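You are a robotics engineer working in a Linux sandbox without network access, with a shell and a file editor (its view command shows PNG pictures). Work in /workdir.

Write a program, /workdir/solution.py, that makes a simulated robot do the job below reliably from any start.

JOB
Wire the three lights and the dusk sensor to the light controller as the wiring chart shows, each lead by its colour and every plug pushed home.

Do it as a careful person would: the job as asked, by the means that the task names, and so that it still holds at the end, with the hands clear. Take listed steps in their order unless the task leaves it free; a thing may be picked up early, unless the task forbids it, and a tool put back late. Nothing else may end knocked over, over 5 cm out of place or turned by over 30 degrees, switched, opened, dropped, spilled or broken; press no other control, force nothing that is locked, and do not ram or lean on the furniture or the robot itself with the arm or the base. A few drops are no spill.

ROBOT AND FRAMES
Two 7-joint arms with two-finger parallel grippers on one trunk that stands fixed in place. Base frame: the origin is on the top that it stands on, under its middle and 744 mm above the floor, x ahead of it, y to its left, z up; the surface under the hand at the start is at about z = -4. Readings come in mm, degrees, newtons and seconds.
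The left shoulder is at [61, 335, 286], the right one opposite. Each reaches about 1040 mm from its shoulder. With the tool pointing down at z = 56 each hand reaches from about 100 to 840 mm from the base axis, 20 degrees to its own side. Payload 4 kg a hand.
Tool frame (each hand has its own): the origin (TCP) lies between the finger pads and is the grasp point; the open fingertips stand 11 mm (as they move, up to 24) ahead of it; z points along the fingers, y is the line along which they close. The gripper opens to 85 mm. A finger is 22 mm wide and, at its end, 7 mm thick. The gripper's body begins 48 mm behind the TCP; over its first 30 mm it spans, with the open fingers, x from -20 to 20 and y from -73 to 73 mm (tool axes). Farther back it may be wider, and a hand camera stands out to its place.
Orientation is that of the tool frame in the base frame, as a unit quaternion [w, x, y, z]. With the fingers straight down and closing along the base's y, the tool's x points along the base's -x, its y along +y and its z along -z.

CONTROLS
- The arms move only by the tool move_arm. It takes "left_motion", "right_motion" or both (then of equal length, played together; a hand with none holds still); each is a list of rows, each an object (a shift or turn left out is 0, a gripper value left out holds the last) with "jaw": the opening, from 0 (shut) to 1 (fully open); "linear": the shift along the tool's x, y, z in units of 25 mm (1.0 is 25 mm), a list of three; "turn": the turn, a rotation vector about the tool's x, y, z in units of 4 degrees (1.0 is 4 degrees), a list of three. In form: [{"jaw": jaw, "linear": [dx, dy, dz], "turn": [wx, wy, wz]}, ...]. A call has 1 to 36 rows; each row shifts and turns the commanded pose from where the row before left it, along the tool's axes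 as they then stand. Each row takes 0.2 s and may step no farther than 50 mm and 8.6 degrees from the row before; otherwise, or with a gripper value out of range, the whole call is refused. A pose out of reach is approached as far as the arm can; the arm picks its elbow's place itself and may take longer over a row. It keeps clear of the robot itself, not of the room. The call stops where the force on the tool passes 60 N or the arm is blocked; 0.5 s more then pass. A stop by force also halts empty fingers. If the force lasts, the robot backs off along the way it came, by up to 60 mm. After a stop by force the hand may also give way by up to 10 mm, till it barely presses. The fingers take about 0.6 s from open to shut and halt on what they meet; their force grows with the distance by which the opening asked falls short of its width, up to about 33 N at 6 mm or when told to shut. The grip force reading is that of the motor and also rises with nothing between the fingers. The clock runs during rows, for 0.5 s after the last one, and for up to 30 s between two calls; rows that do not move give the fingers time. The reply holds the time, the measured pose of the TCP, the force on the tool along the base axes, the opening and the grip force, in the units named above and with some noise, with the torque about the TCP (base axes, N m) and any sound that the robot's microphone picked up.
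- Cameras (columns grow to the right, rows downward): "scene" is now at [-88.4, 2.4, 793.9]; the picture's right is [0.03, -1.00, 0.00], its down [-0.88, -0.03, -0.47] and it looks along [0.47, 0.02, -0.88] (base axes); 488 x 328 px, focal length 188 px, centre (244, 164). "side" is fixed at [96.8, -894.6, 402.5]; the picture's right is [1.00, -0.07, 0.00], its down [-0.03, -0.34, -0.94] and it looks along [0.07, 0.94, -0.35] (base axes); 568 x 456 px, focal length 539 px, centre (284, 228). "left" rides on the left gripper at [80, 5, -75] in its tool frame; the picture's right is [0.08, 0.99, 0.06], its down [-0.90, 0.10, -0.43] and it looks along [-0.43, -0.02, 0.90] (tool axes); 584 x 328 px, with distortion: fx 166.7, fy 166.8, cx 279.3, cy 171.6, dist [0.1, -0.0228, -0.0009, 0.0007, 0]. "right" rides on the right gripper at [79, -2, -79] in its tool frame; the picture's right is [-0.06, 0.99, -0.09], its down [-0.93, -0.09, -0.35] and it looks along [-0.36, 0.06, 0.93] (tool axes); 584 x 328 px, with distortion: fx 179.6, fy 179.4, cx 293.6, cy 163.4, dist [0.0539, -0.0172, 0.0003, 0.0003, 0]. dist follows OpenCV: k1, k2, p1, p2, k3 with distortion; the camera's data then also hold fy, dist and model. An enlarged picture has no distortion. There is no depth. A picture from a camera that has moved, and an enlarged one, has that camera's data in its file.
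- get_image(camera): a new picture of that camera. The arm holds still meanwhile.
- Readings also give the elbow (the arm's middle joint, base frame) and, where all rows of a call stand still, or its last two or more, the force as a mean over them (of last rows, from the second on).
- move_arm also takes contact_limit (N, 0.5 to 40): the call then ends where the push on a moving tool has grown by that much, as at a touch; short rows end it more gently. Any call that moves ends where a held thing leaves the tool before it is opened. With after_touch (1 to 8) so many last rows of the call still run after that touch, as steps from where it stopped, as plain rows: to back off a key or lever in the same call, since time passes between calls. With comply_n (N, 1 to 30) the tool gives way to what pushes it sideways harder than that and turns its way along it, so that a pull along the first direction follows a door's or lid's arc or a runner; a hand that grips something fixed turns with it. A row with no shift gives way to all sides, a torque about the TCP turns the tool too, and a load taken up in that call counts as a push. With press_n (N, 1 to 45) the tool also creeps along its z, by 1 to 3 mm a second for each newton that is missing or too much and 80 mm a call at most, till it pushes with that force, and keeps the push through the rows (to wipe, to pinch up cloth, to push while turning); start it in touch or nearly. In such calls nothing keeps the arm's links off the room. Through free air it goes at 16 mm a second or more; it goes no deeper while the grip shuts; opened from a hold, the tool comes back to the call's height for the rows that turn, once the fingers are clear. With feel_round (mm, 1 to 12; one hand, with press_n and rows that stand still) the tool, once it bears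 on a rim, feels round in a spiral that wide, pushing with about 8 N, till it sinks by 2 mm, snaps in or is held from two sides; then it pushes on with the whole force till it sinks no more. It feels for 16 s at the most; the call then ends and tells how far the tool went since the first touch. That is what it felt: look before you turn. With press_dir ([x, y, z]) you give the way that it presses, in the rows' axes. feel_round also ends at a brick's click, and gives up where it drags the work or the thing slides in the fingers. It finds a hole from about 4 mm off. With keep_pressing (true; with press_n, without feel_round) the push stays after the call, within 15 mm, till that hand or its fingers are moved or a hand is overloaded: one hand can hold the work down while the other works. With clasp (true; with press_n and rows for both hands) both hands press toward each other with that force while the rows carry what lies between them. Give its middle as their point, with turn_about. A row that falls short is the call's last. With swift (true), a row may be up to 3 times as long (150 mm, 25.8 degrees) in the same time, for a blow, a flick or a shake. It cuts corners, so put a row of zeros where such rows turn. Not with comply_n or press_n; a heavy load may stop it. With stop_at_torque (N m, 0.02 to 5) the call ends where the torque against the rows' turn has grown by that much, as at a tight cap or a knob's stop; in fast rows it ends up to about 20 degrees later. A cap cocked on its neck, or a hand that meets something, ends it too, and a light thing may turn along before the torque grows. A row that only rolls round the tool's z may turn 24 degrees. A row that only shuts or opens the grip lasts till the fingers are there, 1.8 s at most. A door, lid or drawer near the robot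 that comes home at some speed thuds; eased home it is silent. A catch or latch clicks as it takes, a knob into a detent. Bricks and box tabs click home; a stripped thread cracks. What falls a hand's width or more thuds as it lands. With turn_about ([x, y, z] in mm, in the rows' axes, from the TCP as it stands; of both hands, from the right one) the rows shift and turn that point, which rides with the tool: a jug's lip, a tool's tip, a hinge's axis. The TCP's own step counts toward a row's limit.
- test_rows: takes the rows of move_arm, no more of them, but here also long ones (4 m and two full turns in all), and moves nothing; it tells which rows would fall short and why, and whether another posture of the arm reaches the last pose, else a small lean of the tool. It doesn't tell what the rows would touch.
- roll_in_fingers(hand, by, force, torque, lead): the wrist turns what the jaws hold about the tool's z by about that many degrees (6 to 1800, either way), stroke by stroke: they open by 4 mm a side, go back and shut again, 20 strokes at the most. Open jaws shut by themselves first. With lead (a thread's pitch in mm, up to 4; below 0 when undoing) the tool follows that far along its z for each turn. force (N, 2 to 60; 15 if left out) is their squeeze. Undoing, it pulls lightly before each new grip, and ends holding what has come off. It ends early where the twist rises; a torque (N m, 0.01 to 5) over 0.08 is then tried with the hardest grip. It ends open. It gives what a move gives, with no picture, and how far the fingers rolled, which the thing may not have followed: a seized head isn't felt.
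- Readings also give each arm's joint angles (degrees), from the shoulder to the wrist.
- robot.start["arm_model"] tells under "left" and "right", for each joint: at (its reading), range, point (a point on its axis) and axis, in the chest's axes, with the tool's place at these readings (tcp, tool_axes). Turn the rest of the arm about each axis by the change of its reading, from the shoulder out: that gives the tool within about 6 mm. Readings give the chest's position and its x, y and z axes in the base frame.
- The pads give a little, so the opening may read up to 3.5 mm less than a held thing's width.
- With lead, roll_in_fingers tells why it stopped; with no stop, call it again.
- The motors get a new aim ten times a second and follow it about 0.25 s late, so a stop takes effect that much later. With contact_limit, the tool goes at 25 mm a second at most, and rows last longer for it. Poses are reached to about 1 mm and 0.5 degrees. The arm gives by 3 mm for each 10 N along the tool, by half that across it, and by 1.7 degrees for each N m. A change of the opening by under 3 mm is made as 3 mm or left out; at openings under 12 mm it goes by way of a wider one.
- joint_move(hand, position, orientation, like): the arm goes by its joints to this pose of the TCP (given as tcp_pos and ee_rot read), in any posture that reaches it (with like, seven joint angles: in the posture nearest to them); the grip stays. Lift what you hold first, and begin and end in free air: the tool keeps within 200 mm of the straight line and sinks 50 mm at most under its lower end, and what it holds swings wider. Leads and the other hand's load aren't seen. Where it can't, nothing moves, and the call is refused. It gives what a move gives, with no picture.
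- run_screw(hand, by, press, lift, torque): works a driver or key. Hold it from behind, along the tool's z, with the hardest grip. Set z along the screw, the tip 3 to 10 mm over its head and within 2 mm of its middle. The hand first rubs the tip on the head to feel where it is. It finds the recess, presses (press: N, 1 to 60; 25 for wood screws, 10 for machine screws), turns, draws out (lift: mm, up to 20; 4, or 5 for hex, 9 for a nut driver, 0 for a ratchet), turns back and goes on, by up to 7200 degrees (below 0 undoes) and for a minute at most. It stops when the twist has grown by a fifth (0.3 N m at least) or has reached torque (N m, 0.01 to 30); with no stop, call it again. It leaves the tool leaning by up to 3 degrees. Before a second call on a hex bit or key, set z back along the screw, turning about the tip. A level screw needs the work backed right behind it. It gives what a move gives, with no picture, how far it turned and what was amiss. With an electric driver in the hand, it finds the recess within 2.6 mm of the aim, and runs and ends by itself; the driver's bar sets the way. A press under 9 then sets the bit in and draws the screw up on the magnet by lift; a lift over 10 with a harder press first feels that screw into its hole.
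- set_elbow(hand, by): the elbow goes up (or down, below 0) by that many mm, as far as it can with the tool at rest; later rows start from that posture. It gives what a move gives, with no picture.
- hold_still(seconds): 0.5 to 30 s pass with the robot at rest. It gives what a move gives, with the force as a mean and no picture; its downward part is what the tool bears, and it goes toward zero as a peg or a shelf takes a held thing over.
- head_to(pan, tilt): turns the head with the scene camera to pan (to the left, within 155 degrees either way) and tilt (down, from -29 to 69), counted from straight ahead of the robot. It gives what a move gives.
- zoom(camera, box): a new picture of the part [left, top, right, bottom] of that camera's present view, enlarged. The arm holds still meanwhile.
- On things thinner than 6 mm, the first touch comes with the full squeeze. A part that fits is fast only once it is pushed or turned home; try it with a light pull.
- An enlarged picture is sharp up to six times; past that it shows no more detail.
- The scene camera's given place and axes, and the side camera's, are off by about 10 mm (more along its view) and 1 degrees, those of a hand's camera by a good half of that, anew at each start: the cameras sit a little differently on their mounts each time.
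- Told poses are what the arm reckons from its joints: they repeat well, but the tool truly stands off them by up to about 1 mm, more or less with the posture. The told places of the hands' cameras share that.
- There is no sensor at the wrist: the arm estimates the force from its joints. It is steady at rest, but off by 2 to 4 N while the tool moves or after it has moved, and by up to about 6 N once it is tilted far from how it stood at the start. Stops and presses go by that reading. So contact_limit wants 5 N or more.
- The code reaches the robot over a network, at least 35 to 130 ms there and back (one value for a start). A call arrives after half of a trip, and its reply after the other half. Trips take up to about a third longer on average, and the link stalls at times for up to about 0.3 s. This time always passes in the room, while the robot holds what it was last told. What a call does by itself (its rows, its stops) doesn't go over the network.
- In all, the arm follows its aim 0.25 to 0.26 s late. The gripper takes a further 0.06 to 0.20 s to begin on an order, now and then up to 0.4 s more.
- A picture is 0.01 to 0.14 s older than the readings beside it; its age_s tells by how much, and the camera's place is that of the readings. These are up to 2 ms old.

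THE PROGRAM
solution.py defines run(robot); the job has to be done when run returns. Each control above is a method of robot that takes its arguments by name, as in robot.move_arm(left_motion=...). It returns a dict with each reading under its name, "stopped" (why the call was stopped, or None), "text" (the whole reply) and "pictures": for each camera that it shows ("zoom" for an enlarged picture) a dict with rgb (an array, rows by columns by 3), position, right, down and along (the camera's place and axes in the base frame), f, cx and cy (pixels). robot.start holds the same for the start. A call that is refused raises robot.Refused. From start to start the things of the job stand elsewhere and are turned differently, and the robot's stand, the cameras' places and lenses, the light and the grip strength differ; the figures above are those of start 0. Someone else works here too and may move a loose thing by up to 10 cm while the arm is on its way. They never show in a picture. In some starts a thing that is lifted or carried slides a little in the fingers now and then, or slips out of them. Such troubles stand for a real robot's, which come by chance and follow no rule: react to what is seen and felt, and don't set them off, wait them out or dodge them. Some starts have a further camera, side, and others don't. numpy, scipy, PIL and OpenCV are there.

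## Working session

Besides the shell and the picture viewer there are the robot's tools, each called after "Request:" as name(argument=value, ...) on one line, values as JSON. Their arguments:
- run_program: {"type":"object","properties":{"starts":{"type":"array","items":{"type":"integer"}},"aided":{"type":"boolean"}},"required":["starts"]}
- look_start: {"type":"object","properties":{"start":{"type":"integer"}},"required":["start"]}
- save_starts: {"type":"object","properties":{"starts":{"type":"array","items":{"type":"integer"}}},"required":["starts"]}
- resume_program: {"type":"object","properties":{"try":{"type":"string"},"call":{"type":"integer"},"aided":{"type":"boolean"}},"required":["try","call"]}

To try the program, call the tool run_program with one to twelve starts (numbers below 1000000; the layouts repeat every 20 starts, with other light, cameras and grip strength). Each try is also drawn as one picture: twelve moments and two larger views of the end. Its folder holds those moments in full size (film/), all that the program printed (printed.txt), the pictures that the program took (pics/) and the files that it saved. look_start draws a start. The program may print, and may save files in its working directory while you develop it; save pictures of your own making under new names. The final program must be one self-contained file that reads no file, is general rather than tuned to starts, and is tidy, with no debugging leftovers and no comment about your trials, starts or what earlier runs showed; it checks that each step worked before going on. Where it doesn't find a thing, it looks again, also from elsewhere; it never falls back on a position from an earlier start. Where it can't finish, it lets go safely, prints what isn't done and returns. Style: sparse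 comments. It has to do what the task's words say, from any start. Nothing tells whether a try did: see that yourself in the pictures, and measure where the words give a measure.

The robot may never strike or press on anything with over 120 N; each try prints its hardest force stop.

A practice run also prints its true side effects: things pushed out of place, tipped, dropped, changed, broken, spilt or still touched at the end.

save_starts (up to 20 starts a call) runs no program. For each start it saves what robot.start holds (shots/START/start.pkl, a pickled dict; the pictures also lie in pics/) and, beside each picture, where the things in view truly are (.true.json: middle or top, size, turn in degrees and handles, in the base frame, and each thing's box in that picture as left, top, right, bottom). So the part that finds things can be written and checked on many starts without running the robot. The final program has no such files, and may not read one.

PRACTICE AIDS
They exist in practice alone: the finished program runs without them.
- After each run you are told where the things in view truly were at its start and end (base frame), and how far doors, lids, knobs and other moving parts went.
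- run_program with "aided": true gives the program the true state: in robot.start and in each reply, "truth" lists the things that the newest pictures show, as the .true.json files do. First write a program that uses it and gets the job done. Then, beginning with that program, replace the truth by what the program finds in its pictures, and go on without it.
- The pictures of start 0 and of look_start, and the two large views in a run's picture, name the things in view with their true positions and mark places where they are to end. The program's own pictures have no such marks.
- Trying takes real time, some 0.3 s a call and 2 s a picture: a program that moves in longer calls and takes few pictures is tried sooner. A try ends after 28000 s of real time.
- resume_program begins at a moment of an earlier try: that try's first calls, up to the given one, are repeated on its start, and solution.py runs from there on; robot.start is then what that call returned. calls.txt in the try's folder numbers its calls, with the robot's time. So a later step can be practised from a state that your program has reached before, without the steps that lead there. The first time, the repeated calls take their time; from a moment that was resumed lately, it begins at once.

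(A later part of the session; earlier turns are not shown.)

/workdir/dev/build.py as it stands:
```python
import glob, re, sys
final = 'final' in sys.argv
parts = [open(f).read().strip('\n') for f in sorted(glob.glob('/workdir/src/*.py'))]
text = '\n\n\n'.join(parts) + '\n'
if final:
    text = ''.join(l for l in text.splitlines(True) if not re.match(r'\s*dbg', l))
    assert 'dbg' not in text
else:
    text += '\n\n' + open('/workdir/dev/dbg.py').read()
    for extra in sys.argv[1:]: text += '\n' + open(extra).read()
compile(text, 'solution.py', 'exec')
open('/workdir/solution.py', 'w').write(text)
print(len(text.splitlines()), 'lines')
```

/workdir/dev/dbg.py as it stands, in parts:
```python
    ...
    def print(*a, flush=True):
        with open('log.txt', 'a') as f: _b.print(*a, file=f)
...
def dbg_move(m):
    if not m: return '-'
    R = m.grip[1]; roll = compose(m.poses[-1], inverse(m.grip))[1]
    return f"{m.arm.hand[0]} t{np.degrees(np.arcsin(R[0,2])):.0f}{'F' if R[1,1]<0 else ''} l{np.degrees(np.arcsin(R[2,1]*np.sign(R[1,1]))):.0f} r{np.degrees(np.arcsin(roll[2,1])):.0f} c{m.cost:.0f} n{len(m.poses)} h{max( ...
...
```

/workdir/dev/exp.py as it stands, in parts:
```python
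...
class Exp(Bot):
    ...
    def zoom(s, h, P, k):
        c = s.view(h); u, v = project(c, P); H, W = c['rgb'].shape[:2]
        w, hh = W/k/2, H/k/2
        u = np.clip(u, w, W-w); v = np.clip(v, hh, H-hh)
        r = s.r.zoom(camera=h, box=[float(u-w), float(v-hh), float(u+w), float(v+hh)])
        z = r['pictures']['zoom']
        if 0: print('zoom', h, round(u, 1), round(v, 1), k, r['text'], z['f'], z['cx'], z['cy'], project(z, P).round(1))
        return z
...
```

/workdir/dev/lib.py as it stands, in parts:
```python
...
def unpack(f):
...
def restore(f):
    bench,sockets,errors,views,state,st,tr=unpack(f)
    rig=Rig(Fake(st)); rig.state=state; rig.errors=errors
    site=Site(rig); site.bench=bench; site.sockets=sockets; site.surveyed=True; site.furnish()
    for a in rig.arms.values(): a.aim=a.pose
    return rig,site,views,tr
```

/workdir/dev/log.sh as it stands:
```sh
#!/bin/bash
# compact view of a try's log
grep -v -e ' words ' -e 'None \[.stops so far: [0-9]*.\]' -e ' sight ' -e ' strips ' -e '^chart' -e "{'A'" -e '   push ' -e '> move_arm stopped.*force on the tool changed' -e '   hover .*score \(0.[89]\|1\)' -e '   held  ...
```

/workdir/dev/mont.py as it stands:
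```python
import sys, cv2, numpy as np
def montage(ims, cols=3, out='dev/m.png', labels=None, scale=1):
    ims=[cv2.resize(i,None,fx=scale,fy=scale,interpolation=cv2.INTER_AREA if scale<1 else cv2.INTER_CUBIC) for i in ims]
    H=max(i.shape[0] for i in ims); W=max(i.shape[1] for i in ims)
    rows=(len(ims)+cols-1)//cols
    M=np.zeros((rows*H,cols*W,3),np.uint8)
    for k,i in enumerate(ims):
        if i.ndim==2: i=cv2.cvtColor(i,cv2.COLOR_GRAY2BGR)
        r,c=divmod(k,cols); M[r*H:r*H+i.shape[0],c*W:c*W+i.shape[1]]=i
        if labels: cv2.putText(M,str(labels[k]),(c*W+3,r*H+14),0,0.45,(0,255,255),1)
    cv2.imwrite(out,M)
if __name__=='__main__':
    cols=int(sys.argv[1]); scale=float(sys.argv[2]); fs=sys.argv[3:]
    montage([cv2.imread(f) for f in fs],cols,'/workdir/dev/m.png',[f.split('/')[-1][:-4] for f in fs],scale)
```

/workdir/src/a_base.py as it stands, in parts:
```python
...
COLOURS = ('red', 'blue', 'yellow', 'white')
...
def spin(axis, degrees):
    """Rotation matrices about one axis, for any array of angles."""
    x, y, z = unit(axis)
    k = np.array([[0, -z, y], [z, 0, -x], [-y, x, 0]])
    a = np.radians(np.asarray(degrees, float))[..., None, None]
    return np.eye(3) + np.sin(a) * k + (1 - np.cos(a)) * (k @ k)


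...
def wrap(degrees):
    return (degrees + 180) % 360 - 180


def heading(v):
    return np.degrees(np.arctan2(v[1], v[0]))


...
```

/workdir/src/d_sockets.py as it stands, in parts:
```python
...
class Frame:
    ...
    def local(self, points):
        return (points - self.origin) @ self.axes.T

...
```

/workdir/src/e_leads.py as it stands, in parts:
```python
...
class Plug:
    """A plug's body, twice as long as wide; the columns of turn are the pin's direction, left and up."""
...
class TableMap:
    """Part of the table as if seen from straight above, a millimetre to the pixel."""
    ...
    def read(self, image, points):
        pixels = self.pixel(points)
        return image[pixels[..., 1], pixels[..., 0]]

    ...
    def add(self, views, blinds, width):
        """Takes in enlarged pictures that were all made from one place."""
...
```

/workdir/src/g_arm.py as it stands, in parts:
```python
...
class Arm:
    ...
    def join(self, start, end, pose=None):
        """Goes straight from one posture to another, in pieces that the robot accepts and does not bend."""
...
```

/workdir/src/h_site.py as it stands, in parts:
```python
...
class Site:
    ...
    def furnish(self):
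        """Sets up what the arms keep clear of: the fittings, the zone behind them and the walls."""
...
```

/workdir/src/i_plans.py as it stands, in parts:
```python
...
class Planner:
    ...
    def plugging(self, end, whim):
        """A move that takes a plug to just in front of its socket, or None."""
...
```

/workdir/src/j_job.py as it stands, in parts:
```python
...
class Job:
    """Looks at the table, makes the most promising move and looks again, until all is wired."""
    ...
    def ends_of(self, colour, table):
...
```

Request:
run_program(starts=[222,203,204,206,208,210], aided=true)

```text
start 222: the program ran to its end; ended at 1730 s after 1598 calls; force stops 0; side effects: none; picture: runs/013_start222/film.png
truly, at the start (base frame, mm): red lead middle [319.0, 205.0, -2.0]; red plug middle [335.0, 475.0, 3.0], turned -84.0 degrees; red plug middle [236.0, -47.0, 4.0], turned -117.0 degrees; blue lead middle [148.0, 43.0, -2.0]; blue plug middle [133.0, 285.0, 3.0], turned -91.0 degrees; blue plug middle [104.0, -199.0, 3.0], turned -90.0 degrees; yellow lead middle [146.0, 114.0, -1.0]; yellow plug middle [168.0, 373.0, 3.0], turned -104.0 degrees; yellow plug middle [174.0, -131.0, 4.0], turned -45.0 degrees; white lead middle [254.0, 27.0, -1.0]; white plug middle [246.0, 284.0, 3.0], turned -165.0 degrees; white plug middle [281.0, -238.0, 3.0], turned -107.0 degrees; wiring chart middle [603.0, 176.0, 126.0], turned -95.0 degrees; lamp carton middle [653.0, 651.0, 38.0], turned -144.0 degrees
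truly, at the end (base frame, mm): red lead middle [187.0, 372.0, -2.0]; red plug middle [296.0, 571.0, 3.0], turned -136.0 degrees; red plug middle [201.0, 110.0, 3.0], turned -85.0 degrees; blue lead middle [218.0, 329.0, 13.0]; blue plug middle [359.0, 463.0, 38.0], turned 84.0 degrees; blue plug middle [332.0, 173.0, 38.0], turned -97.0 degrees; yellow lead middle [217.0, 15.0, 13.0]; yellow plug middle [327.0, 117.0, 38.0], turned 6.0 degrees; yellow plug middle [302.0, -174.0, 38.0], turned -170.0 degrees; white lead middle [273.0, 28.0, 14.0]; white plug middle [322.0, 61.0, 38.0], turned 82.0 degrees; white plug middle [312.0, -55.0, 39.0], turned 78.0 degrees
SEATED 6 calls 1595

start 203: the program ran to its end; ended at 776 s after 653 calls; force stops 0; side effects: none; picture: runs/013_start203/film.png
truly, at the start (base frame, mm): red lead middle [172.0, 111.0, 0.0]; red plug middle [218.0, 343.0, 6.0], turned 138.0 degrees; red plug middle [158.0, -142.0, 5.0], turned -12.0 degrees; blue lead middle [227.0, 32.0, 2.0]; blue plug middle [134.0, 285.0, 5.0], turned -61.0 degrees; blue plug middle [299.0, -230.0, 5.0], turned -180.0 degrees; yellow lead middle [251.0, 79.0, 0.0]; yellow plug middle [258.0, 351.0, 5.0], turned -112.0 degrees; yellow plug middle [213.0, -190.0, 5.0], turned -103.0 degrees; white lead middle [225.0, -81.0, 1.0]; white plug middle [211.0, 192.0, 5.0], turned -87.0 degrees; white plug middle [241.0, -353.0, 5.0], turned -93.0 degrees; wiring chart middle [572.0, 46.0, 133.0], turned -86.0 degrees; tie carton middle [646.0, -487.0, 22.0], turned -54.0 degrees
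truly, at the end (base frame, mm): red lead middle [192.0, 88.0, 10.0]; red plug middle [307.0, 179.0, 35.0], turned -75.0 degrees; red plug middle [316.0, 54.0, 36.0], turned -116.0 degrees; blue lead middle [193.0, 122.0, 14.0]; blue plug middle [299.0, 298.0, 36.0], turned 95.0 degrees; blue plug middle [319.0, 4.0, 36.0], turned 12.0 degrees; yellow lead middle [219.0, -191.0, 10.0]; yellow plug middle [323.0, -46.0, 36.0], turned 29.0 degrees; yellow plug middle [344.0, -340.0, 35.0], turned 96.0 degrees; white lead middle [215.0, -107.0, 14.0]; white plug middle [327.0, -97.0, 36.0], turned 8.0 degrees; white plug middle [335.0, -221.0, 35.0], turned -157.0 degrees
SEATED 8 calls 652

start 204: the program ran to its end; ended at 634 s after 514 calls; force stops 0; side effects: none; picture: runs/013_start204/film.png
truly, at the start (base frame, mm): red lead middle [280.0, 176.0, 0.0]; red plug middle [356.0, 420.0, 4.0], turned -117.0 degrees; red plug middle [185.0, -46.0, 4.0], turned -126.0 degrees; blue lead middle [110.0, -43.0, -1.0]; blue plug middle [160.0, 208.0, 4.0], turned -109.0 degrees; blue plug middle [168.0, -298.0, 4.0], turned -67.0 degrees; yellow lead middle [151.0, 82.0, 0.0]; yellow plug middle [157.0, 325.0, 4.0], turned -37.0 degrees; yellow plug middle [60.0, -170.0, 4.0], turned -137.0 degrees; white lead middle [263.0, 6.0, -1.0]; white plug middle [247.0, 265.0, 4.0], turned -86.0 degrees; white plug middle [244.0, -251.0, 4.0], turned -102.0 degrees; wiring chart middle [553.0, 33.0, 131.0], turned -96.0 degrees
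truly, at the end (base frame, mm): red lead middle [240.0, 148.0, 14.0]; red plug middle [317.0, 217.0, 39.0], turned 87.0 degrees; red plug middle [307.0, 101.0, 38.0], turned 104.0 degrees; blue lead middle [189.0, 187.0, 12.0]; blue plug middle [328.0, 337.0, 38.0], turned 85.0 degrees; blue plug middle [302.0, 46.0, 39.0], turned 12.0 degrees; yellow lead middle [159.0, -135.0, 13.0]; yellow plug middle [297.0, -9.0, 38.0], turned -72.0 degrees; yellow plug middle [272.0, -300.0, 38.0], turned 86.0 degrees; white lead middle [176.0, -79.0, 12.0]; white plug middle [292.0, -65.0, 39.0], turned 160.0 degrees; white plug middle [283.0, -181.0, 38.0], turned 90.0 degrees
SEATED 8 calls 514

start 206: the program ran to its end; ended at 715 s after 488 calls; force stops 0; side effects: none; picture: runs/013_start206/film.png
truly, at the start (base frame, mm): red lead middle [150.0, -112.0, 0.0]; red plug middle [169.0, 145.0, 4.0], turned -90.0 degrees; red plug middle [189.0, -373.0, 5.0], turned -89.0 degrees; blue lead middle [233.0, -219.0, 2.0]; blue plug middle [239.0, 26.0, 4.0], turned -142.0 degrees; blue plug middle [127.0, -449.0, 4.0], turned -33.0 degrees; yellow lead middle [196.0, 89.0, -1.0]; yellow plug middle [167.0, 339.0, 4.0], turned -70.0 degrees; yellow plug middle [229.0, -138.0, 4.0], turned -81.0 degrees; white lead middle [282.0, -64.0, 0.0]; white plug middle [275.0, 206.0, 4.0], turned -6.0 degrees; white plug middle [210.0, -302.0, 7.0], turned 94.0 degrees; wiring chart middle [579.0, 80.0, 127.0], turned -89.0 degrees; tie carton middle [552.0, -576.0, 21.0], turned -39.0 degrees
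truly, at the end (base frame, mm): red lead middle [191.0, 59.0, 26.0]; red plug middle [314.0, 165.0, 34.0], turned 85.0 degrees; red plug middle [311.0, 37.0, 34.0], turned 30.0 degrees; blue lead middle [206.0, 103.0, 10.0]; blue plug middle [317.0, 285.0, 34.0], turned 89.0 degrees; blue plug middle [310.0, -11.0, 33.0], turned 154.0 degrees; yellow lead middle [181.0, -198.0, 11.0]; yellow plug middle [309.0, -59.0, 34.0], turned -176.0 degrees; yellow plug middle [301.0, -354.0, 34.0], turned 86.0 degrees; white lead middle [268.0, -98.0, 18.0]; white plug middle [308.0, -107.0, 34.0], turned 89.0 degrees; white plug middle [304.0, -235.0, 34.0], turned -114.0 degrees
SEATED 8 calls 488

start 208: the program ran to its end; ended at 647 s after 484 calls; force stops 0; side effects: none; picture: runs/013_start208/film.png
truly, at the start (base frame, mm): red lead middle [257.0, 60.0, -5.0]; red plug middle [273.0, 326.0, 0.0], turned -104.0 degrees; red plug middle [234.0, -211.0, 0.0], turned -35.0 degrees; blue lead middle [176.0, -98.0, -4.0]; blue plug middle [151.0, 173.0, 0.0], turned -126.0 degrees; blue plug middle [190.0, -370.0, 0.0], turned -50.0 degrees; yellow lead middle [185.0, 87.0, -5.0]; yellow plug middle [217.0, 356.0, 0.0], turned -91.0 degrees; yellow plug middle [148.0, -182.0, 0.0], turned -136.0 degrees; white lead middle [236.0, -92.0, -4.0]; white plug middle [219.0, 176.0, 2.0], turned 178.0 degrees; white plug middle [250.0, -360.0, 0.0], turned -16.0 degrees; wiring chart middle [543.0, -105.0, 130.0], turned -93.0 degrees
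truly, at the end (base frame, mm): red lead middle [197.0, 55.0, 7.0]; red plug middle [312.0, 153.0, 31.0], turned -37.0 degrees; red plug middle [312.0, 29.0, 31.0], turned 26.0 degrees; blue lead middle [188.0, 120.0, 8.0]; blue plug middle [312.0, 273.0, 31.0], turned 89.0 degrees; blue plug middle [312.0, -22.0, 32.0], turned -2.0 degrees; yellow lead middle [253.0, -159.0, 27.0]; yellow plug middle [312.0, -72.0, 31.0], turned 13.0 degrees; yellow plug middle [313.0, -366.0, 31.0], turned 90.0 degrees; white lead middle [219.0, -138.0, 7.0]; white plug middle [312.0, -123.0, 32.0], turned 167.0 degrees; white plug middle [313.0, -247.0, 31.0], turned 91.0 degrees
SEATED 8 calls 484

start 210: the program ran to its end; ended at 732 s after 546 calls; force stops 1, the hardest at 502 N; side effects: none; picture: runs/013_start210/film.png
truly, at the start (base frame, mm): red lead middle [146.0, -21.0, -2.0]; red plug middle [168.0, 233.0, 2.0], turned -36.0 degrees; red plug middle [189.0, -288.0, 2.0], turned -116.0 degrees; blue lead middle [97.0, -31.0, -3.0]; blue plug middle [20.0, 229.0, 2.0], turned -120.0 degrees; blue plug middle [138.0, -298.0, 2.0], turned -56.0 degrees; yellow lead middle [191.0, 136.0, -3.0]; yellow plug middle [220.0, 404.0, 2.0], turned -70.0 degrees; yellow plug middle [119.0, -127.0, 2.0], turned -144.0 degrees; white lead middle [248.0, 106.0, -2.0]; white plug middle [168.0, 347.0, 2.0], turned -47.0 degrees; white plug middle [217.0, -157.0, 2.0], turned -23.0 degrees; wiring chart middle [545.0, 58.0, 137.0], turned -90.0 degrees; lamp carton middle [627.0, 506.0, 36.0], turned -127.0 degrees
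truly, at the end (base frame, mm): red lead middle [205.0, 105.0, 10.0]; red plug middle [318.0, 230.0, 33.0], turned 82.0 degrees; red plug middle [310.0, 107.0, 33.0], turned -170.0 degrees; blue lead middle [201.0, 220.0, 10.0]; blue plug middle [325.0, 350.0, 33.0], turned 86.0 degrees; blue plug middle [306.0, 57.0, 34.0], turned 74.0 degrees; yellow lead middle [171.0, -124.0, 8.0]; yellow plug middle [304.0, 5.0, 33.0], turned -159.0 degrees; yellow plug middle [286.0, -289.0, 33.0], turned 149.0 degrees; white lead middle [169.0, -114.0, 10.0]; white plug middle [301.0, -47.0, 33.0], turned -17.0 degrees; white plug middle [293.0, -170.0, 33.0], turned 161.0 degrees
SEATED 8 calls 546
```

```bash
cd /workdir && bash dev/log.sh 013_start210 260 | head -60
```

```text
[14 16s]   hop off left [ -86.     1.   -24.7  129.5  -32.8   71.5 -115.4] [ -75.2    0.5  -13.9  129.8  -32.8   71.6 -115.3] [-0.5  0.1 -0.1]
[67 113s] table -5.46 width 15.59 [-6.0, -6.0, -6.0, -6.0, -6.0, -6.0, -6.0, -6.0]
[79 118s] try white SPOT plug l t25 l0 r0 c42 n11 h85
[109 162s]   pushed 28.66 short 0.9 snap 1 off [-0.1  1.2]
[124 172s] try white D plug r t25 l0 r0 c42 n14 h85
[157 224s]   pushed 35.45 short 1.09 snap 1 off [-0.   1.4]
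[172 234s] try red STEP plug r t25 l0 r15 c36 n9 h83
[201 277s]   pushed 32.09 short 0.6 snap 1 off [-0.3  1.2]
[216 289s] try red A plug r t34 l0 r0 c43 n14 h85
[243 335s]   pushed 13.31 short 8.14 snap 0 off [0.1 1.5]
[251 358s]   > move_arm None ['the right tool went since the first touch: [4.9, -1.3, 5.6]']
[261 368s]   pushed 40.56 short 1.57 snap 1 off [0.1 1. ]
[276 378s] try yellow SENSOR plug l t14 l0 r0 c57 n12 h84
[309 427s]   pushed 29.88 short -0.1 snap 1 off [-0.2  0.7]
[324 438s] try yellow C plug l t25 l0 r0 c29 n11 h85
[351 478s]   pushed 28.03 short 0.95 snap 1 off [-0.4  0.9]
[366 488s] try blue POST plug r t25 l0 r30 c75 n12 h78
[401 543s]   > move_arm stopped in row 2 (right hand): the arm was blocked; the commanded pose is now the measured one ['stops so far: 1', 'stopped in row 2 (right hand): the arm was blocked; the commanded pose is now the measured one']
[402 546s]   pushed 29.95 short 1.24 snap 1 off [-0.5  1.9]
[418 560s] try blue B plug r t14 l0 r0 c36 n12 h85
[425 574s]   > move_arm None ['right hand out of reach, approached as far as the arm can: row 7 (row 7: joint 4 at its end (1 is at the shoulder); short by 3.0 mm and 0.0 degrees)', 'stops so far: 1']
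[427 577s]   ease right off [0.7 3.6 6. ] 0.53 F [ 1.9 -1.6 -1.2] q [ 30.2  72.5 -91.6 127.8  60.5  81.1 -87. ] plan None
[428 578s]   > move_arm stopped in row 2 (right hand): the held thing left the tool; the commanded pose is now the measured one ['stops so far: 1', 'stopped in row 2 (right hand): the held thing left the tool; the commanded pose is now the measured one']
the right hand was stopped: stopped in row 2 (right hand): the held thing left the tool; the commanded pose is now the measured one
[442 588s] try blue B plug l t4F l-8 r8 c161 n12 h86
[450 602s]   > move_arm stopped in row 1 (left hand): the force on the tool passed its limit at 502 N (the readings are from after the stop); the commanded pose is now the measured one ['stops so far: 2, the hardest at 502 N', 'stopped in row 1 (left hand): th
the left hand was stopped: stopped in row 1 (left hand): the force on the tool passed its limit at 502 N (the readings are from after the stop); the commanded pose is now the measured one
[451 604s]   > move_arm None ['stops so far: 2, the hardest at 502 N']
[452 606s]   > move_arm None ['stops so far: 2, the hardest at 502 N']
[453 608s]   > joint_move None ['stops so far: 2, the hardest at 502 N']
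[454 610s]   > joint_move None ['stops so far: 2, the hardest at 502 N']
[464 610s] draw blue B at 248.37 False [-190.  108.    3.] turn 0 far 170 worth -4.42 free 17.8 plug to [-220.7   35.     3. ] r t0 l0 r0 c56 n9 h48
[465 619s]   > joint_move None ['stops so far: 2, the hardest at 502 N']
[466 625s]   > joint_move None ['stops so far: 2, the hardest at 502 N']
[467 626s]   > move_arm None ['stops so far: 2, the hardest at 502 N']
[469 628s]   > move_arm None ['stops so far: 2, the hardest at 502 N']
[470 629s]   > move_arm None ['stops so far: 2, the hardest at 502 N']
[471 631s]   > move_arm None ['stops so far: 2, the hardest at 502 N']
[473 634s]   > move_arm None ['stops so far: 2, the hardest at 502 N']
[474 636s]   > move_arm None ['stops so far: 2, the hardest at 502 N']
[474 636s]   cord grip 2.9 [-0.8 -1.3  1.7] 0.66
[475 637s]   > move_arm None ['stops so far: 2, the hardest at 502 N']
[476 640s]   > move_arm None ['stops so far: 2, the hardest at 502 N']
[477 642s]   > move_arm None ['stops so far: 2, the hardest at 502 N']
[478 644s]   > move_arm None ['stops so far: 2, the hardest at 502 N']
[479 646s]   > move_arm None ['stops so far: 2, the hardest at 502 N']
[480 648s]   > move_arm None ['stops so far: 2, the hardest at 502 N']
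[481 650s]   > move_arm None ['stops so far: 2, the hardest at 502 N']
[482 654s]   > move_arm None ['stops so far: 2, the hardest at 502 N']
[483 657s]   > joint_move None ['stops so far: 2, the hardest at 502 N']
[484 660s]   > joint_move None ['stops so far: 2, the hardest at 502 N']
[494 660s] try blue B plug r t25 l0 r15 c59 n15 h83
[495 666s]   > joint_move None ['stops so far: 2, the hardest at 502 N']
[496 670s]   > joint_move None ['stops so far: 2, the hardest at 502 N']
[498 671s]   > move_arm None ['stops so far: 2, the hardest at 502 N']
[499 673s]   > move_arm None ['stops so far: 2, the hardest at 502 N']
[500 675s]   > move_arm None ['stops so far: 2, the hardest at 502 N']
[501 678s]   > move_arm None ['stops so far: 2, the hardest at 502 N']
[502 679s]   > move_arm None ['stops so far: 2, the hardest at 502 N']
[503 681s]   > move_arm None ['stops so far: 2, the hardest at 502 N']
```

```bash
cd /workdir && bash dev/log.sh 013_start222 170 | head -70
```

```text
[63 101s] table -4.36 width 16.3 [-5.5, -4.5, -5.5, -5.5, -5.5, -4.5, -5.5, -5.5]
[82 106s] try yellow SENSOR plug l t14 l0 r0 c33 n8 h89
[109 146s]   pushed 28.25 short -0.06 snap 1 off [-0.   0.9]
[131 157s] draw yellow C at 0.0 True [-195.7  148.9    8.5] turn 30 far 170 worth 51.39 free 12.34 plug to [-108.1    3.2    8.5] r t0 l16 r-0 c72 n9 h53
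[166 207s] try yellow C plug r t25 l0 r0 c42 n11 h89
[195 249s]   pushed 28.19 short -0.06 snap 1 off [0.  0.5]
[218 264s] draw red STEP at 455.9 False [ -54.1 -105.     3. ] turn 0 far 60 worth -72.22 free 18.34 plug to [-32.1 273.    3. ] r t0 l6 r-0 c17 n7 h51
[228 283s]   cord grip 3.1 [-1.1 -1.2  2.5] 1.86
[253 300s] draw red STEP at 383.21 False [-61.6 -90.    3. ] turn 0 far 60 worth -41.63 free 23.28 plug to [-38. 228.   3.] r t0 l6 r-0 c16 n7 h51
[263 320s]   cord grip 3.6 [-0.5  0.4  0.7] 1.66
[288 337s] draw red STEP at 178.11 False [-66.7  57.    3. ] turn -60 far 170 worth 38.5 free 55.63 plug to [-82.2 108.1   3. ] r t0 l6 r-0 c54 n9 h51
[298 357s]   cord grip 1.6 [-0.3  0.9 -1.6] 1.96
[326 383s] draw red STEP at 0.0 True [-97.6 123.8   8.5] turn -120 far 170 worth 116.69 free 36.7 plug to [-110.5  293.3    8.5] r t15 l16 r-0 c63 n9 h55
[327 390s]   hop off right [ 26.8   0.4 -18.5  91.9   8.4  64.5  19.7] [ 17.1   0.9 -28.5  91.5   8.8  64.8  19.1] [-0.8  0.4 -0. ]
[361 428s] try white SPOT plug l t4 l8 r-8 c149 n11 h91
[389 472s]   pushed 32.95 short 0.08 snap 1 off [-0.1  0.5]
[411 481s] try white D plug r t25 l0 r0 c28 n11 h89
[442 528s]   pushed 39.87 short 0.78 snap 1 off [-0.   0.6]
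[464 538s] draw red STEP at 0.0 True [-110.8  294.1    8.5] turn -150 far 170 worth 151.63 free 168.79 plug to [-77.  460.7   8.5] l t-15 l0 r0 c47 n9 h51
[498 577s] draw red STEP at 0.0 True [-80.2 452.    8.5] turn 0 far 60 worth 181.89 free 306.08 plug to [-91.9 393.2   8.5] l t0 l0 r0 c21 n7 h49
[529 607s] draw blue POST at 94.8 False [-203.5   72.     3. ] turn 0 far 170 worth 3.33 free 59.54 plug to [-163.3    8.2    5.1] r t0F l-6 r0 c61 n9 h51
[539 632s]   cord grip 1.6 [ 1.6 -1.7 -0.4] 1.86
[566 655s] try blue POST plug r t25 l0 r45 c149 n12 h75
[602 717s]   > move_arm stopped in row 2 (right hand): the arm was blocked; the commanded pose is now the measured one ['stops so far: 1', 'stopped in row 2 (right hand):
[603 720s]   pushed 25.98 short -0.96 snap 1 off [0.  0.1]
the right arm finds no free way
the right arm finds no free way
[628 739s] try blue B plug r t25 l-8 r8 c75 n11 h92
[658 785s]   pushed 35.8 short 0.42 snap 1 off [-0.  -0.1]
[680 795s] draw red STEP at 0.0 True [-89.1 400.8   8.5] turn -90 far 60 worth 184.21 free 65.64 plug to [-140.9  431.1    8.5] l t0 l0 r0 c29 n7 h49
[723 844s] draw red STEP at 0.0 True [-139.2  430.     8.5] turn 150 far 60 worth 191.94 free 136.17 plug to [-90.9 465.6   8.5] l t0 l0 r0 c24 n7 h49
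[754 872s] draw red STEP at 0.0 True [-89.3 466.    8.5] turn 0 far 60 worth 213.53 free 127.43 plug to [-111.6  410.3    8.5] l t0 l0 r0 c21 n7 h49
[792 911s] draw red STEP at 0.0 True [-110.5  416.7    8.5] turn 60 far 60 worth 156.67 free 92.48 plug to [-85.8 362.    8.5] l t-15 l0 r0 c29 n7 h51
[824 941s] draw red STEP at 0.0 True [-83.7 365.9   8.5] turn -90 far 60 worth 198.32 free 30.4 plug to [-112.6  418.4    8.5] l t-15F l-8 r0 c20 n7 h53
[861 982s] draw red STEP at 0.0 True [-111.   423.6    8.5] turn -90 far 60 worth 162.34 free 109.37 plug to [-149.6  469.5    8.5] l t0 l0 r0 c28 n7 h49
[898 1018s] draw red STEP at 0.0 True [-146.6  472.8    8.5] turn 60 far 60 worth 216.42 free 167.81 plug to [-117.6  420.3    8.5] l t0 l0 r0 c23 n7 h49
[936 1055s] draw red STEP at 0.0 True [-114.7  425.7    8.5] turn 90 far 60 worth 143.78 free 112.97 plug to [-77.  379.    8.5] l t0 l0 r0 c30 n7 h49
[968 1086s] draw red STEP at 0.0 True [-72.4 379.9   8.5] turn -60 far 60 worth 174.48 free 38.63 plug to [-112.6  424.4    8.5] l t0 l-8 r0 c27 n7 h51
[1005 1133s] draw red STEP at 0.0 True [-110.   429.1    8.5] turn 90 far 60 worth 169.9 free 103.94 plug to [-80.7 376.7   8.5] l t0 l0 r0 c31 n7 h49
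[1037 1162s] draw red STEP at 0.0 True [-78.5 378.    8.5] turn -60 far 60 worth 205.51 free 39.08 plug to [-118.3  422.9    8.5] l t0 l-8 r0 c16 n7 h51
[1074 1199s] draw red STEP at 0.0 True [-115.7  426.     8.5] turn 90 far 60 worth 179.3 free 103.57 plug to [-91.4 371.1   8.5] l t0 l0 r0 c37 n7 h49
[1106 1229s] draw red STEP at 0.0 True [-88.4 373.7   8.5] turn -90 far 60 worth 197.54 free 39.69 plug to [-98.6 432.8   8.5] l t0 l0 r0 c34 n7 h49
[1138 1260s] draw red STEP at 0.0 True [-97.1 433.5   8.5] turn -60 far 60 worth 155.57 free 99.89 plug to [-148.7  464.2    8.5] l t0 l0 r0 c20 n7 h49
[1178 1301s] draw red STEP at 0.0 True [-145.9  468.1    8.5] turn 90 far 60 worth 206.23 free 156.1 plug to [-101.1  428.2    8.5] l t0 l0 r0 c20 n7 h49
[1209 1328s] draw red STEP at 0.0 True [-100.2  431.6    8.5] turn -60 far 60 worth 182.17 free 99.23 plug to [-155.8  454.1    8.5] l t0 l0 r0 c24 n7 h49
[1248 1369s] draw red STEP at 0.0 True [-156.3  459.2    8.5] turn 150 far 60 worth 209.51 free 151.65 plug to [-98.9 476.5   8.5] l t0 l0 r0 c20 n7 h49
[1288 1409s] draw red STEP at 0.0 True [-100.3  476.     8.5] turn 30 far 60 worth 219.04 free 172.11 plug to [-105.5  416.3    8.5] l t0 l0 r0 c24 n7 h49
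[1320 1439s] draw red STEP at 0.0 True [-99.1 422.9   8.5] turn -30 far 110 worth 149.09 free 90.76 plug to [-209.1  424.8    8.5] l t-15 l0 r0 c18 n8 h51
[1360 1481s] draw red STEP at 0.0 True [-208.6  440.     8.5] turn 150 far 60 worth 176.97 free 163.86 plug to [-150.4  454.8    8.5] l t0 l0 r0 c40 n7 h49
[1400 1521s] draw red STEP at 0.0 True [-150.1  459.9    8.5] turn 90 far 60 worth 212.94 free 150.12 plug to [-104.9  420.5    8.5] l t0 l0 r0 c25 n7 h49
[1438 1559s] draw red STEP at 0.0 True [-101.9  424.5    8.5] turn 60 far 60 worth 201.19 free 95.86 plug to [-100.   364.5    8.5] l t-15F l0 r0 c37 n7 h51
[1452 1590s]   hop off left [-35.1  -1.3  43.7 117.8 -48.3  58.   -4.3] [-43.8  -1.1  35.  117.7 -48.5  58.   -4.1] [-0.4 -0.4  0.5]
[1476 1605s] draw red STEP at 0.0 True [-96.1 368.1   8.5] turn -90 far 60 worth 184.57 free 42.05 plug to [-103.   427.7    8.5] l t0 l0 r0 c40 n7 h49
[1509 1634s] draw red STEP at 0.0 True [-98.7 429.7   8.5] turn -60 far 60 worth 169.22 free 97.57 plug to [-149.7  461.2    8.5] l t0 l0 r0 c22 n7 h49
[1549 1674s] draw red STEP at 0.0 True [-145.   462.2    8.5] turn 150 far 60 worth 183.98 free 160.04 plug to [-86.7 476.5   8.5] l t0 l0 r0 c17 n7 h49
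[1580 1701s] draw red STEP at 0.0 True [-85.7 476.2   8.5] turn 30 far 60 worth 186.0 free 135.57 plug to [-93.1 416.7   8.5] l t0 l0 r0 c20 n7 h49
not done: no plug in A, STEP
```

```bash
cd /workdir && sed -i "s/-e 'None \\\\\[.stops so far: \[0-9\]\*.\\\\\]'/-e 'None \\\\[.stops so far[^]]*\\\\]'/" dev/log.sh; sed -n '/^\[418 /,/^\[452 /p' runs/013_start210/log.txt | grep -v "None \['stops so" | cut -c1-220; sed -n '443,451p' runs/013_start210/calls.txt | cut -c1-330; python3 dev/mont.py 4 0.7 runs/013_start210/d04[1-5]*{hover,map}.jpg runs/013_start210/d02[3-4]*held.jpg
```

```text
[418 560s] ends [('blue', 'B', [-220.0, -144.0], 0.85, 0)]
[418 560s]   rank blue B 0 0 4.0 -213.59
[418 560s] try blue B plug r t14 l0 r0 c36 n12 h85
[421 567s]   hover blue score 0.84 fill 1.0 w 15.34 [ 1.3  1.9 -0.8] [ 6.2 15.2 -4.9] true (array([1. , 0.8, 0.4]), 15.5, 90, 105)
[425 574s]   > move_arm None ['right hand out of reach, approached as far as the arm can: row 7 (row 7: joint 4 at its end (1 is at the shoulder); short by 3.0 mm and 0.0 degrees)', 'stops so far: 1']
[426 575s]   grip 3.01 15.7 [-0.2  0.3  0.3] [0.7 2.1 9.3]
[427 577s]   ease right off [0.7 3.6 6. ] 0.53 F [ 1.9 -1.6 -1.2] q [ 30.2  72.5 -91.6 127.8  60.5  81.1 -87. ] plan None
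[428 578s]   > move_arm stopped in row 2 (right hand): the held thing left the tool; the commanded pose is now the measured one ['stops so far: 1', 'stopped in row 2 (right hand): the held thing left the tool; the comman
the right hand was stopped: stopped in row 2 (right hand): the held thing left the tool; the commanded pose is now the measured one
[442 588s] ends [('blue', 'B', [-228.0, -136.0], 0.67, 0)]
[442 588s]   rank blue B 0 0 3.3 -209.35
[442 588s] try blue B plug l t4F l-8 r8 c161 n12 h86
[445 594s]   hover blue score 0.84 fill 0.9 w 15.39 [0.6 0.8 0.2] [-5.6  4.1 -0.3] true (array([ 0.1, -0.4,  1.2]), 15.5, 90, 94)
[449 601s]   grip 1.99 16.0 [0.2 1.5 5.3] [-0.1  0.3  4. ]
[450 602s]   > move_arm stopped in row 1 (left hand): the force on the tool passed its limit at 502 N (the readings are from after the stop); the commanded pose is now the measured one ['stops so far: 2, the hardest at 5
the left hand was stopped: stopped in row 1 (left hand): the force on the tool passed its limit at 502 N (the readings are from after the stop); the commanded pose is now the measured one
443 591.8 s joint_move
444 594.2 s joint_move
445 594.3 s zoom
446 595.7 s move_arm
447 597.2 s move_arm
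448 599.8 s move_arm
449 601.1 s move_arm
450 602.0 s move_arm
451 604.0 s move_arm
```

View /workdir/dev/m.png

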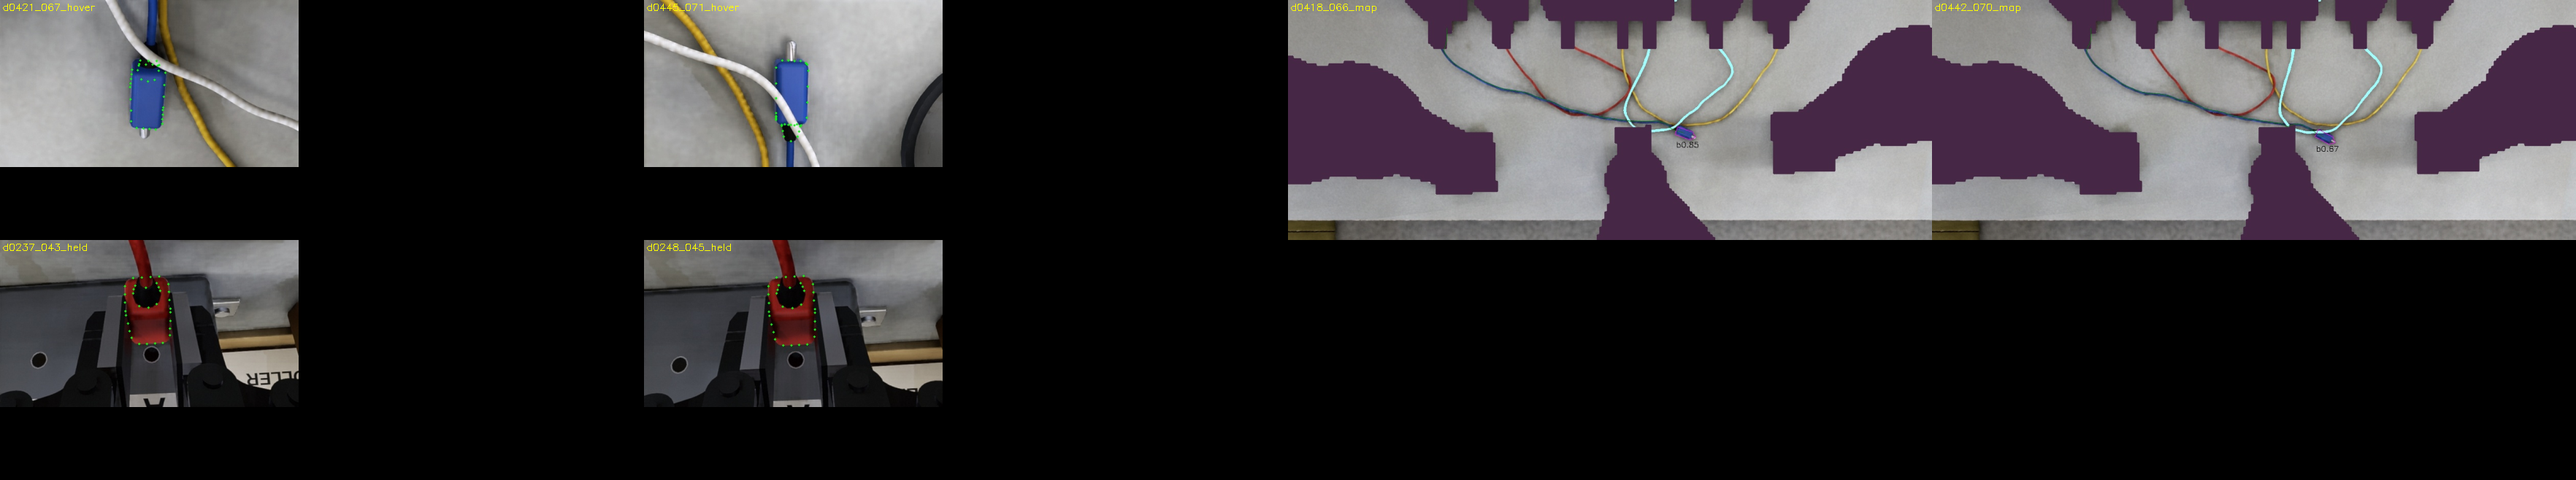

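```bash
cd /workdir && cp solution.py /tmp/sol013.py && cat > solution.py <<'EOF'
import cv2, numpy as np
def run(robot):
    s=robot.start
    print({k:s[k] for k in s if k.startswith('left')})
    for n,(cam,box) in enumerate([('left',[200,40,380,220]),('scene',[150,120,380,300]),('right',[0,0,584,328])]):
        r=robot.zoom(camera=cam,box=box); cv2.imwrite(f'z{n}.png',r['pictures']['zoom']['rgb'][...,::-1])
    try:
        r=robot.zoom(camera='side',box=[130,120,430,400]); cv2.imwrite('z3.png',r['pictures']['zoom']['rgb'][...,::-1])
    except Exception as e: print(e)
EOF
```

```text
(no output)
```

Request:
resume_program(try="013_start210", call=449)

```text
start 210: the program ran to its end; ended at 601 s after 4 calls; force stops 0; side effects: dl blue lead b is still touched; dl white lead is still touched; picture: runs/014_start210/film.png
truly, at the start (base frame, mm): red lead middle [146.0, -21.0, -2.0]; red plug middle [168.0, 233.0, 2.0], turned -36.0 degrees; red plug middle [189.0, -288.0, 2.0], turned -116.0 degrees; blue lead middle [97.0, -31.0, -3.0]; blue plug middle [20.0, 229.0, 2.0], turned -120.0 degrees; blue plug middle [138.0, -298.0, 2.0], turned -56.0 degrees; yellow lead middle [191.0, 136.0, -3.0]; yellow plug middle [220.0, 404.0, 2.0], turned -70.0 degrees; yellow plug middle [119.0, -127.0, 2.0], turned -144.0 degrees; white lead middle [248.0, 106.0, -2.0]; white plug middle [168.0, 347.0, 2.0], turned -47.0 degrees; white plug middle [217.0, -157.0, 2.0], turned -23.0 degrees; wiring chart middle [545.0, 58.0, 137.0], turned -90.0 degrees; lamp carton middle [627.0, 506.0, 36.0], turned -127.0 degrees
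truly, at the end (base frame, mm): red lead middle [205.0, 106.0, 11.0]; red plug middle [318.0, 230.0, 33.0], turned 82.0 degrees; red plug middle [310.0, 107.0, 33.0], turned -161.0 degrees; blue lead middle [174.0, 161.0, 5.0]; blue plug middle [325.0, 349.0, 34.0], turned 91.0 degrees; blue plug middle [86.0, -93.0, 2.0], turned -28.0 degrees; yellow lead middle [171.0, -124.0, 8.0]; yellow plug middle [304.0, 5.0, 33.0], turned -166.0 degrees; yellow plug middle [286.0, -289.0, 33.0], turned 119.0 degrees; white lead middle [170.0, -98.0, 15.0]; white plug middle [301.0, -47.0, 33.0], turned -17.0 degrees; white plug middle [293.0, -170.0, 33.0], turned 161.0 degrees
{'left_tcp_pos': [88.5, -94.5, 27.7], 'left_ee_rot': [-0.032, -0.482, 0.874, 0.061], 'left_contact_force': [0.2, 1.5, 5.3], 'left_mean force': [-0.17, 1.65, 4.31], 'left_torque': [-0.17, 0.07, -0.14], 'left_finger_gap': 16.0, 'left_grip_force': 60.9, 'left_joint angles': [62.8, 46.5, -29.2, 104.2, 22.7, 40.7, 19.2], 'left_elbow': [204.2, 64.0, 578.0], "left joints allow a turn about the tool's z of": [190.0, -250.0]}
```

```bash
cd /workdir && ls runs/014_start210 runs/014_start210/film | head -40; python3 dev/mont.py 2 1 runs/014_start210/z*.png
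```

```text
runs/014_start210:
calls.txt
film
film.png
pics
printed.txt
solution.py
z0.png
z1.png
z2.png
z3.png

runs/014_start210/film:
00_0s.png
01_27s.png
02_57s.png
03_91s.png
04_124s.png
05_157s.png
06_198s.png
07_247s.png
08_306s.png
09_398s.png
10_493s.png
11_601s.png
```

View /workdir/dev/m.png

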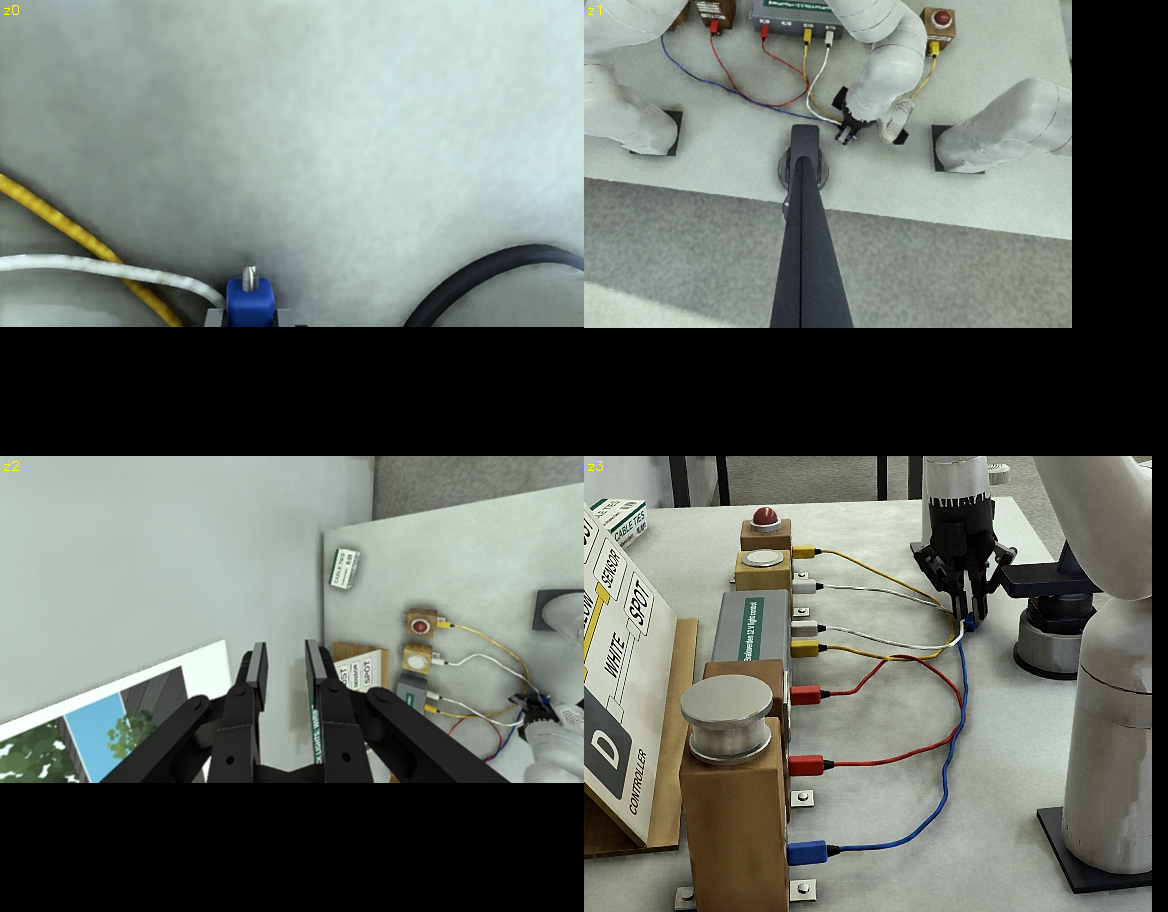

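```bash
cd /workdir && cat > solution.py <<'EOF'
import cv2, numpy as np
from scipy.spatial.transform import Rotation
def run(robot):
    s=robot.start
    def snap(n):
        r=robot.zoom(camera='left',box=[215,175,345,305]); cv2.imwrite(f'z{n}.png',r['pictures']['zoom']['rgb'][...,::-1])
    R=Rotation.from_quat(np.roll(s['left_ee_rot'],-1)).as_matrix()
    snap(0)
    for k in range(6):
        r=robot.move_arm(left_motion=[{'linear':(np.array([0,0,1.5/25])@R).tolist()}],contact_limit=13)
        print(r['left_tcp_pos'][2],r['left_contact_force'],r['left_finger_gap'],(r['stopped'] or '')[28:80])
        if k in (1,3,5): snap(k)
EOF
```

```text
(no output)
```

Request:
resume_program(try="013_start210", call=449)

```text
start 210: the program ran to its end; ended at 606 s after 10 calls; force stops 0; side effects: dl blue lead b is still touched; dl white lead is still touched; picture: runs/015_start210/film.png
truly, at the start (base frame, mm): red lead middle [146.0, -21.0, -2.0]; red plug middle [168.0, 233.0, 2.0], turned -36.0 degrees; red plug middle [189.0, -288.0, 2.0], turned -116.0 degrees; blue lead middle [97.0, -31.0, -3.0]; blue plug middle [20.0, 229.0, 2.0], turned -120.0 degrees; blue plug middle [138.0, -298.0, 2.0], turned -56.0 degrees; yellow lead middle [191.0, 136.0, -3.0]; yellow plug middle [220.0, 404.0, 2.0], turned -70.0 degrees; yellow plug middle [119.0, -127.0, 2.0], turned -144.0 degrees; white lead middle [248.0, 106.0, -2.0]; white plug middle [168.0, 347.0, 2.0], turned -47.0 degrees; white plug middle [217.0, -157.0, 2.0], turned -23.0 degrees; wiring chart middle [545.0, 58.0, 137.0], turned -90.0 degrees; lamp carton middle [627.0, 506.0, 36.0], turned -127.0 degrees
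truly, at the end (base frame, mm): red lead middle [205.0, 106.0, 10.0]; red plug middle [318.0, 230.0, 33.0], turned 82.0 degrees; red plug middle [310.0, 107.0, 33.0], turned -163.0 degrees; blue lead middle [175.0, 156.0, 8.0]; blue plug middle [325.0, 349.0, 34.0], turned 91.0 degrees; blue plug middle [83.0, -98.0, 9.0], turned -22.0 degrees; yellow lead middle [171.0, -125.0, 8.0]; yellow plug middle [304.0, 5.0, 33.0], turned -51.0 degrees; yellow plug middle [286.0, -289.0, 33.0], turned 165.0 degrees; white lead middle [170.0, -101.0, 23.0]; white plug middle [301.0, -47.0, 33.0], turned -18.0 degrees; white plug middle [293.0, -170.0, 33.0], turned 162.0 degrees
27.8 [0.5, 0.8, 3.4] 16.0 
30.1 [0.4, -0.2, 0.7] 16.0 : the force on the tool changed by as much as was as
31.3 [0.6, -0.1, -0.5] 16.0 
32.7 [0.7, 0.4, -1.5] 16.0 
34.8 [1.2, 1.3, -1.3] 16.0 
35.6 [1.3, 1.4, -1.7] 16.0
```

```bash
cd /workdir && python3 dev/mont.py 4 0.8 runs/015_start210/z*.png
```

```text
(no output)
```

View /workdir/dev/m.png

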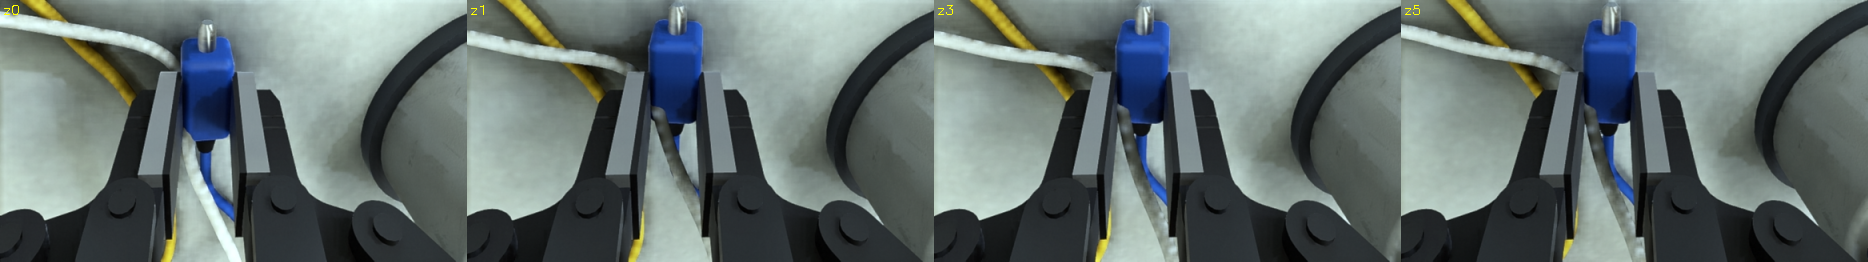

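```bash
cd /workdir && python3 dev/build.py >/dev/null; cat > dev/at.py <<'EOF'
exec(open('/workdir/dev/lib.py').read())
CH={'red':('A','STEP'),'blue':('B','POST'),'yellow':('C','SENSOR'),'white':('D','SPOT')}
def at(run,call):
    """state at the map drawn at that call"""
    rig,site,views,tr=restore(glob.glob(f'/workdir/runs/{run}/*site.pkl')[0]); site.chart=CH
    num=lambda f:int(os.path.basename(f)[1:5])
    prev=max([0]+[num(f) for f in glob.glob(f'/workdir/runs/{run}/*map.jpg') if num(f)<call])
    job=Job(site); m=None
    for f in sorted(glob.glob(f'/workdir/runs/{run}/*views.pkl')):
        if prev<num(f)<=call:
            views,blinds,seated,table,state,head=unpack(f)[:6]
            if m is None:
                rig.state=state; rig.head=head; site.seated=seated; rig.table=site.bench.origin[2]=table; site.furnish(); m=TableMap(site.bench,40,430,630)
                for a in rig.arms.values(): a.aim=a.pose
            m.add(views,blinds,16.3)
    job.width=np.median([p.width for p in m.plugs]+[16])-0.3
    E={e.socket:e for c in COLOURS for e in job.ends_of(c,m)}; m.plugs=[e.plug for e in E.values() if e.plug]
    return rig,site,job,m,E
EOF
cat > /tmp/a.py <<'EOF'
exec(open('/workdir/dev/at.py').read())
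for call in (326,361):
    rig,site,job,m,E=at('013_start222',call); e=E['STEP']; b=site.bench
    t=time.time(); print(call,b.local(e.plug.middle),wrap(heading(e.plug.pin)-heading(b.inward)),dbg_move(job.planner.plugging(e,0)),time.time()-t)
print(b.local(rig.posts))
for left in (300,200,120,50,-30):
    o=[]; t=time.time()
    for yaw in (-90,-45,0,45,90,135,180):
        o.append(dbg_move(job.planner.plugging(replace(e,plug=Plug('red',b.at(-125,left,8.5),spin(Z,heading(b.inward)+yaw),17)),0)).split(' n')[0])
    print(left,' | '.join(o),round(time.time()-t))
EOF
python3 /tmp/a.py; python3 dev/mont.py 3 0.5 $(ls runs/013_start222/*map.jpg | sed -n '1p;4p;6p;7p;8p;10p')
```

```text
326 [-97.7 123.8   8.5] 34.33639730312606 r t25 l0 r30 c77 n8 h83 0.26639771461486816
361 [-111.   293.9    8.5] 50.13910757590804 - 0.14980053901672363
[[-302.7  160.5    4.4]
 [-244.5 -496.9    4.4]
 [-333.5 -173.6    4.4]]
300 l t25 l0 r-60 c98 | l t34 l-8 r-52 c174 | - | - | r t25 l0 r30 c111 | r t25F l-8 r53 c175 | - 1
200 l t34 l-8 r-52 c167 | - | - | r t25 l8 r22 c127 | r t25 l0 r30 c78 | r t25 l0 r45 c118 | r t14F l-8 r38 c196 1
120 - | - | - | r t25 l0 r30 c63 | r t25 l0 r30 c66 | r t25 l0 r45 c103 | r t25F l-0 r45 c129 2
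50 r t14 l-8 r38 c173 | r t14 l0 r30 c130 | r t25 l8 r22 c98 | r t25 l0 r30 c53 | r t25 l0 r30 c64 | r t25F l-0 r15 c110 | r t25F l-0 r30 c106 2
-30 r t25 l8 r-8 c128 | r t14 l0 r30 c94 | r t25 l0 r30 c50 | r t25 l0 r30 c49 | r t25 l0 r30 c63 | r t14 l0 r45 c112 | r t25F l-0 r30 c96 3
```

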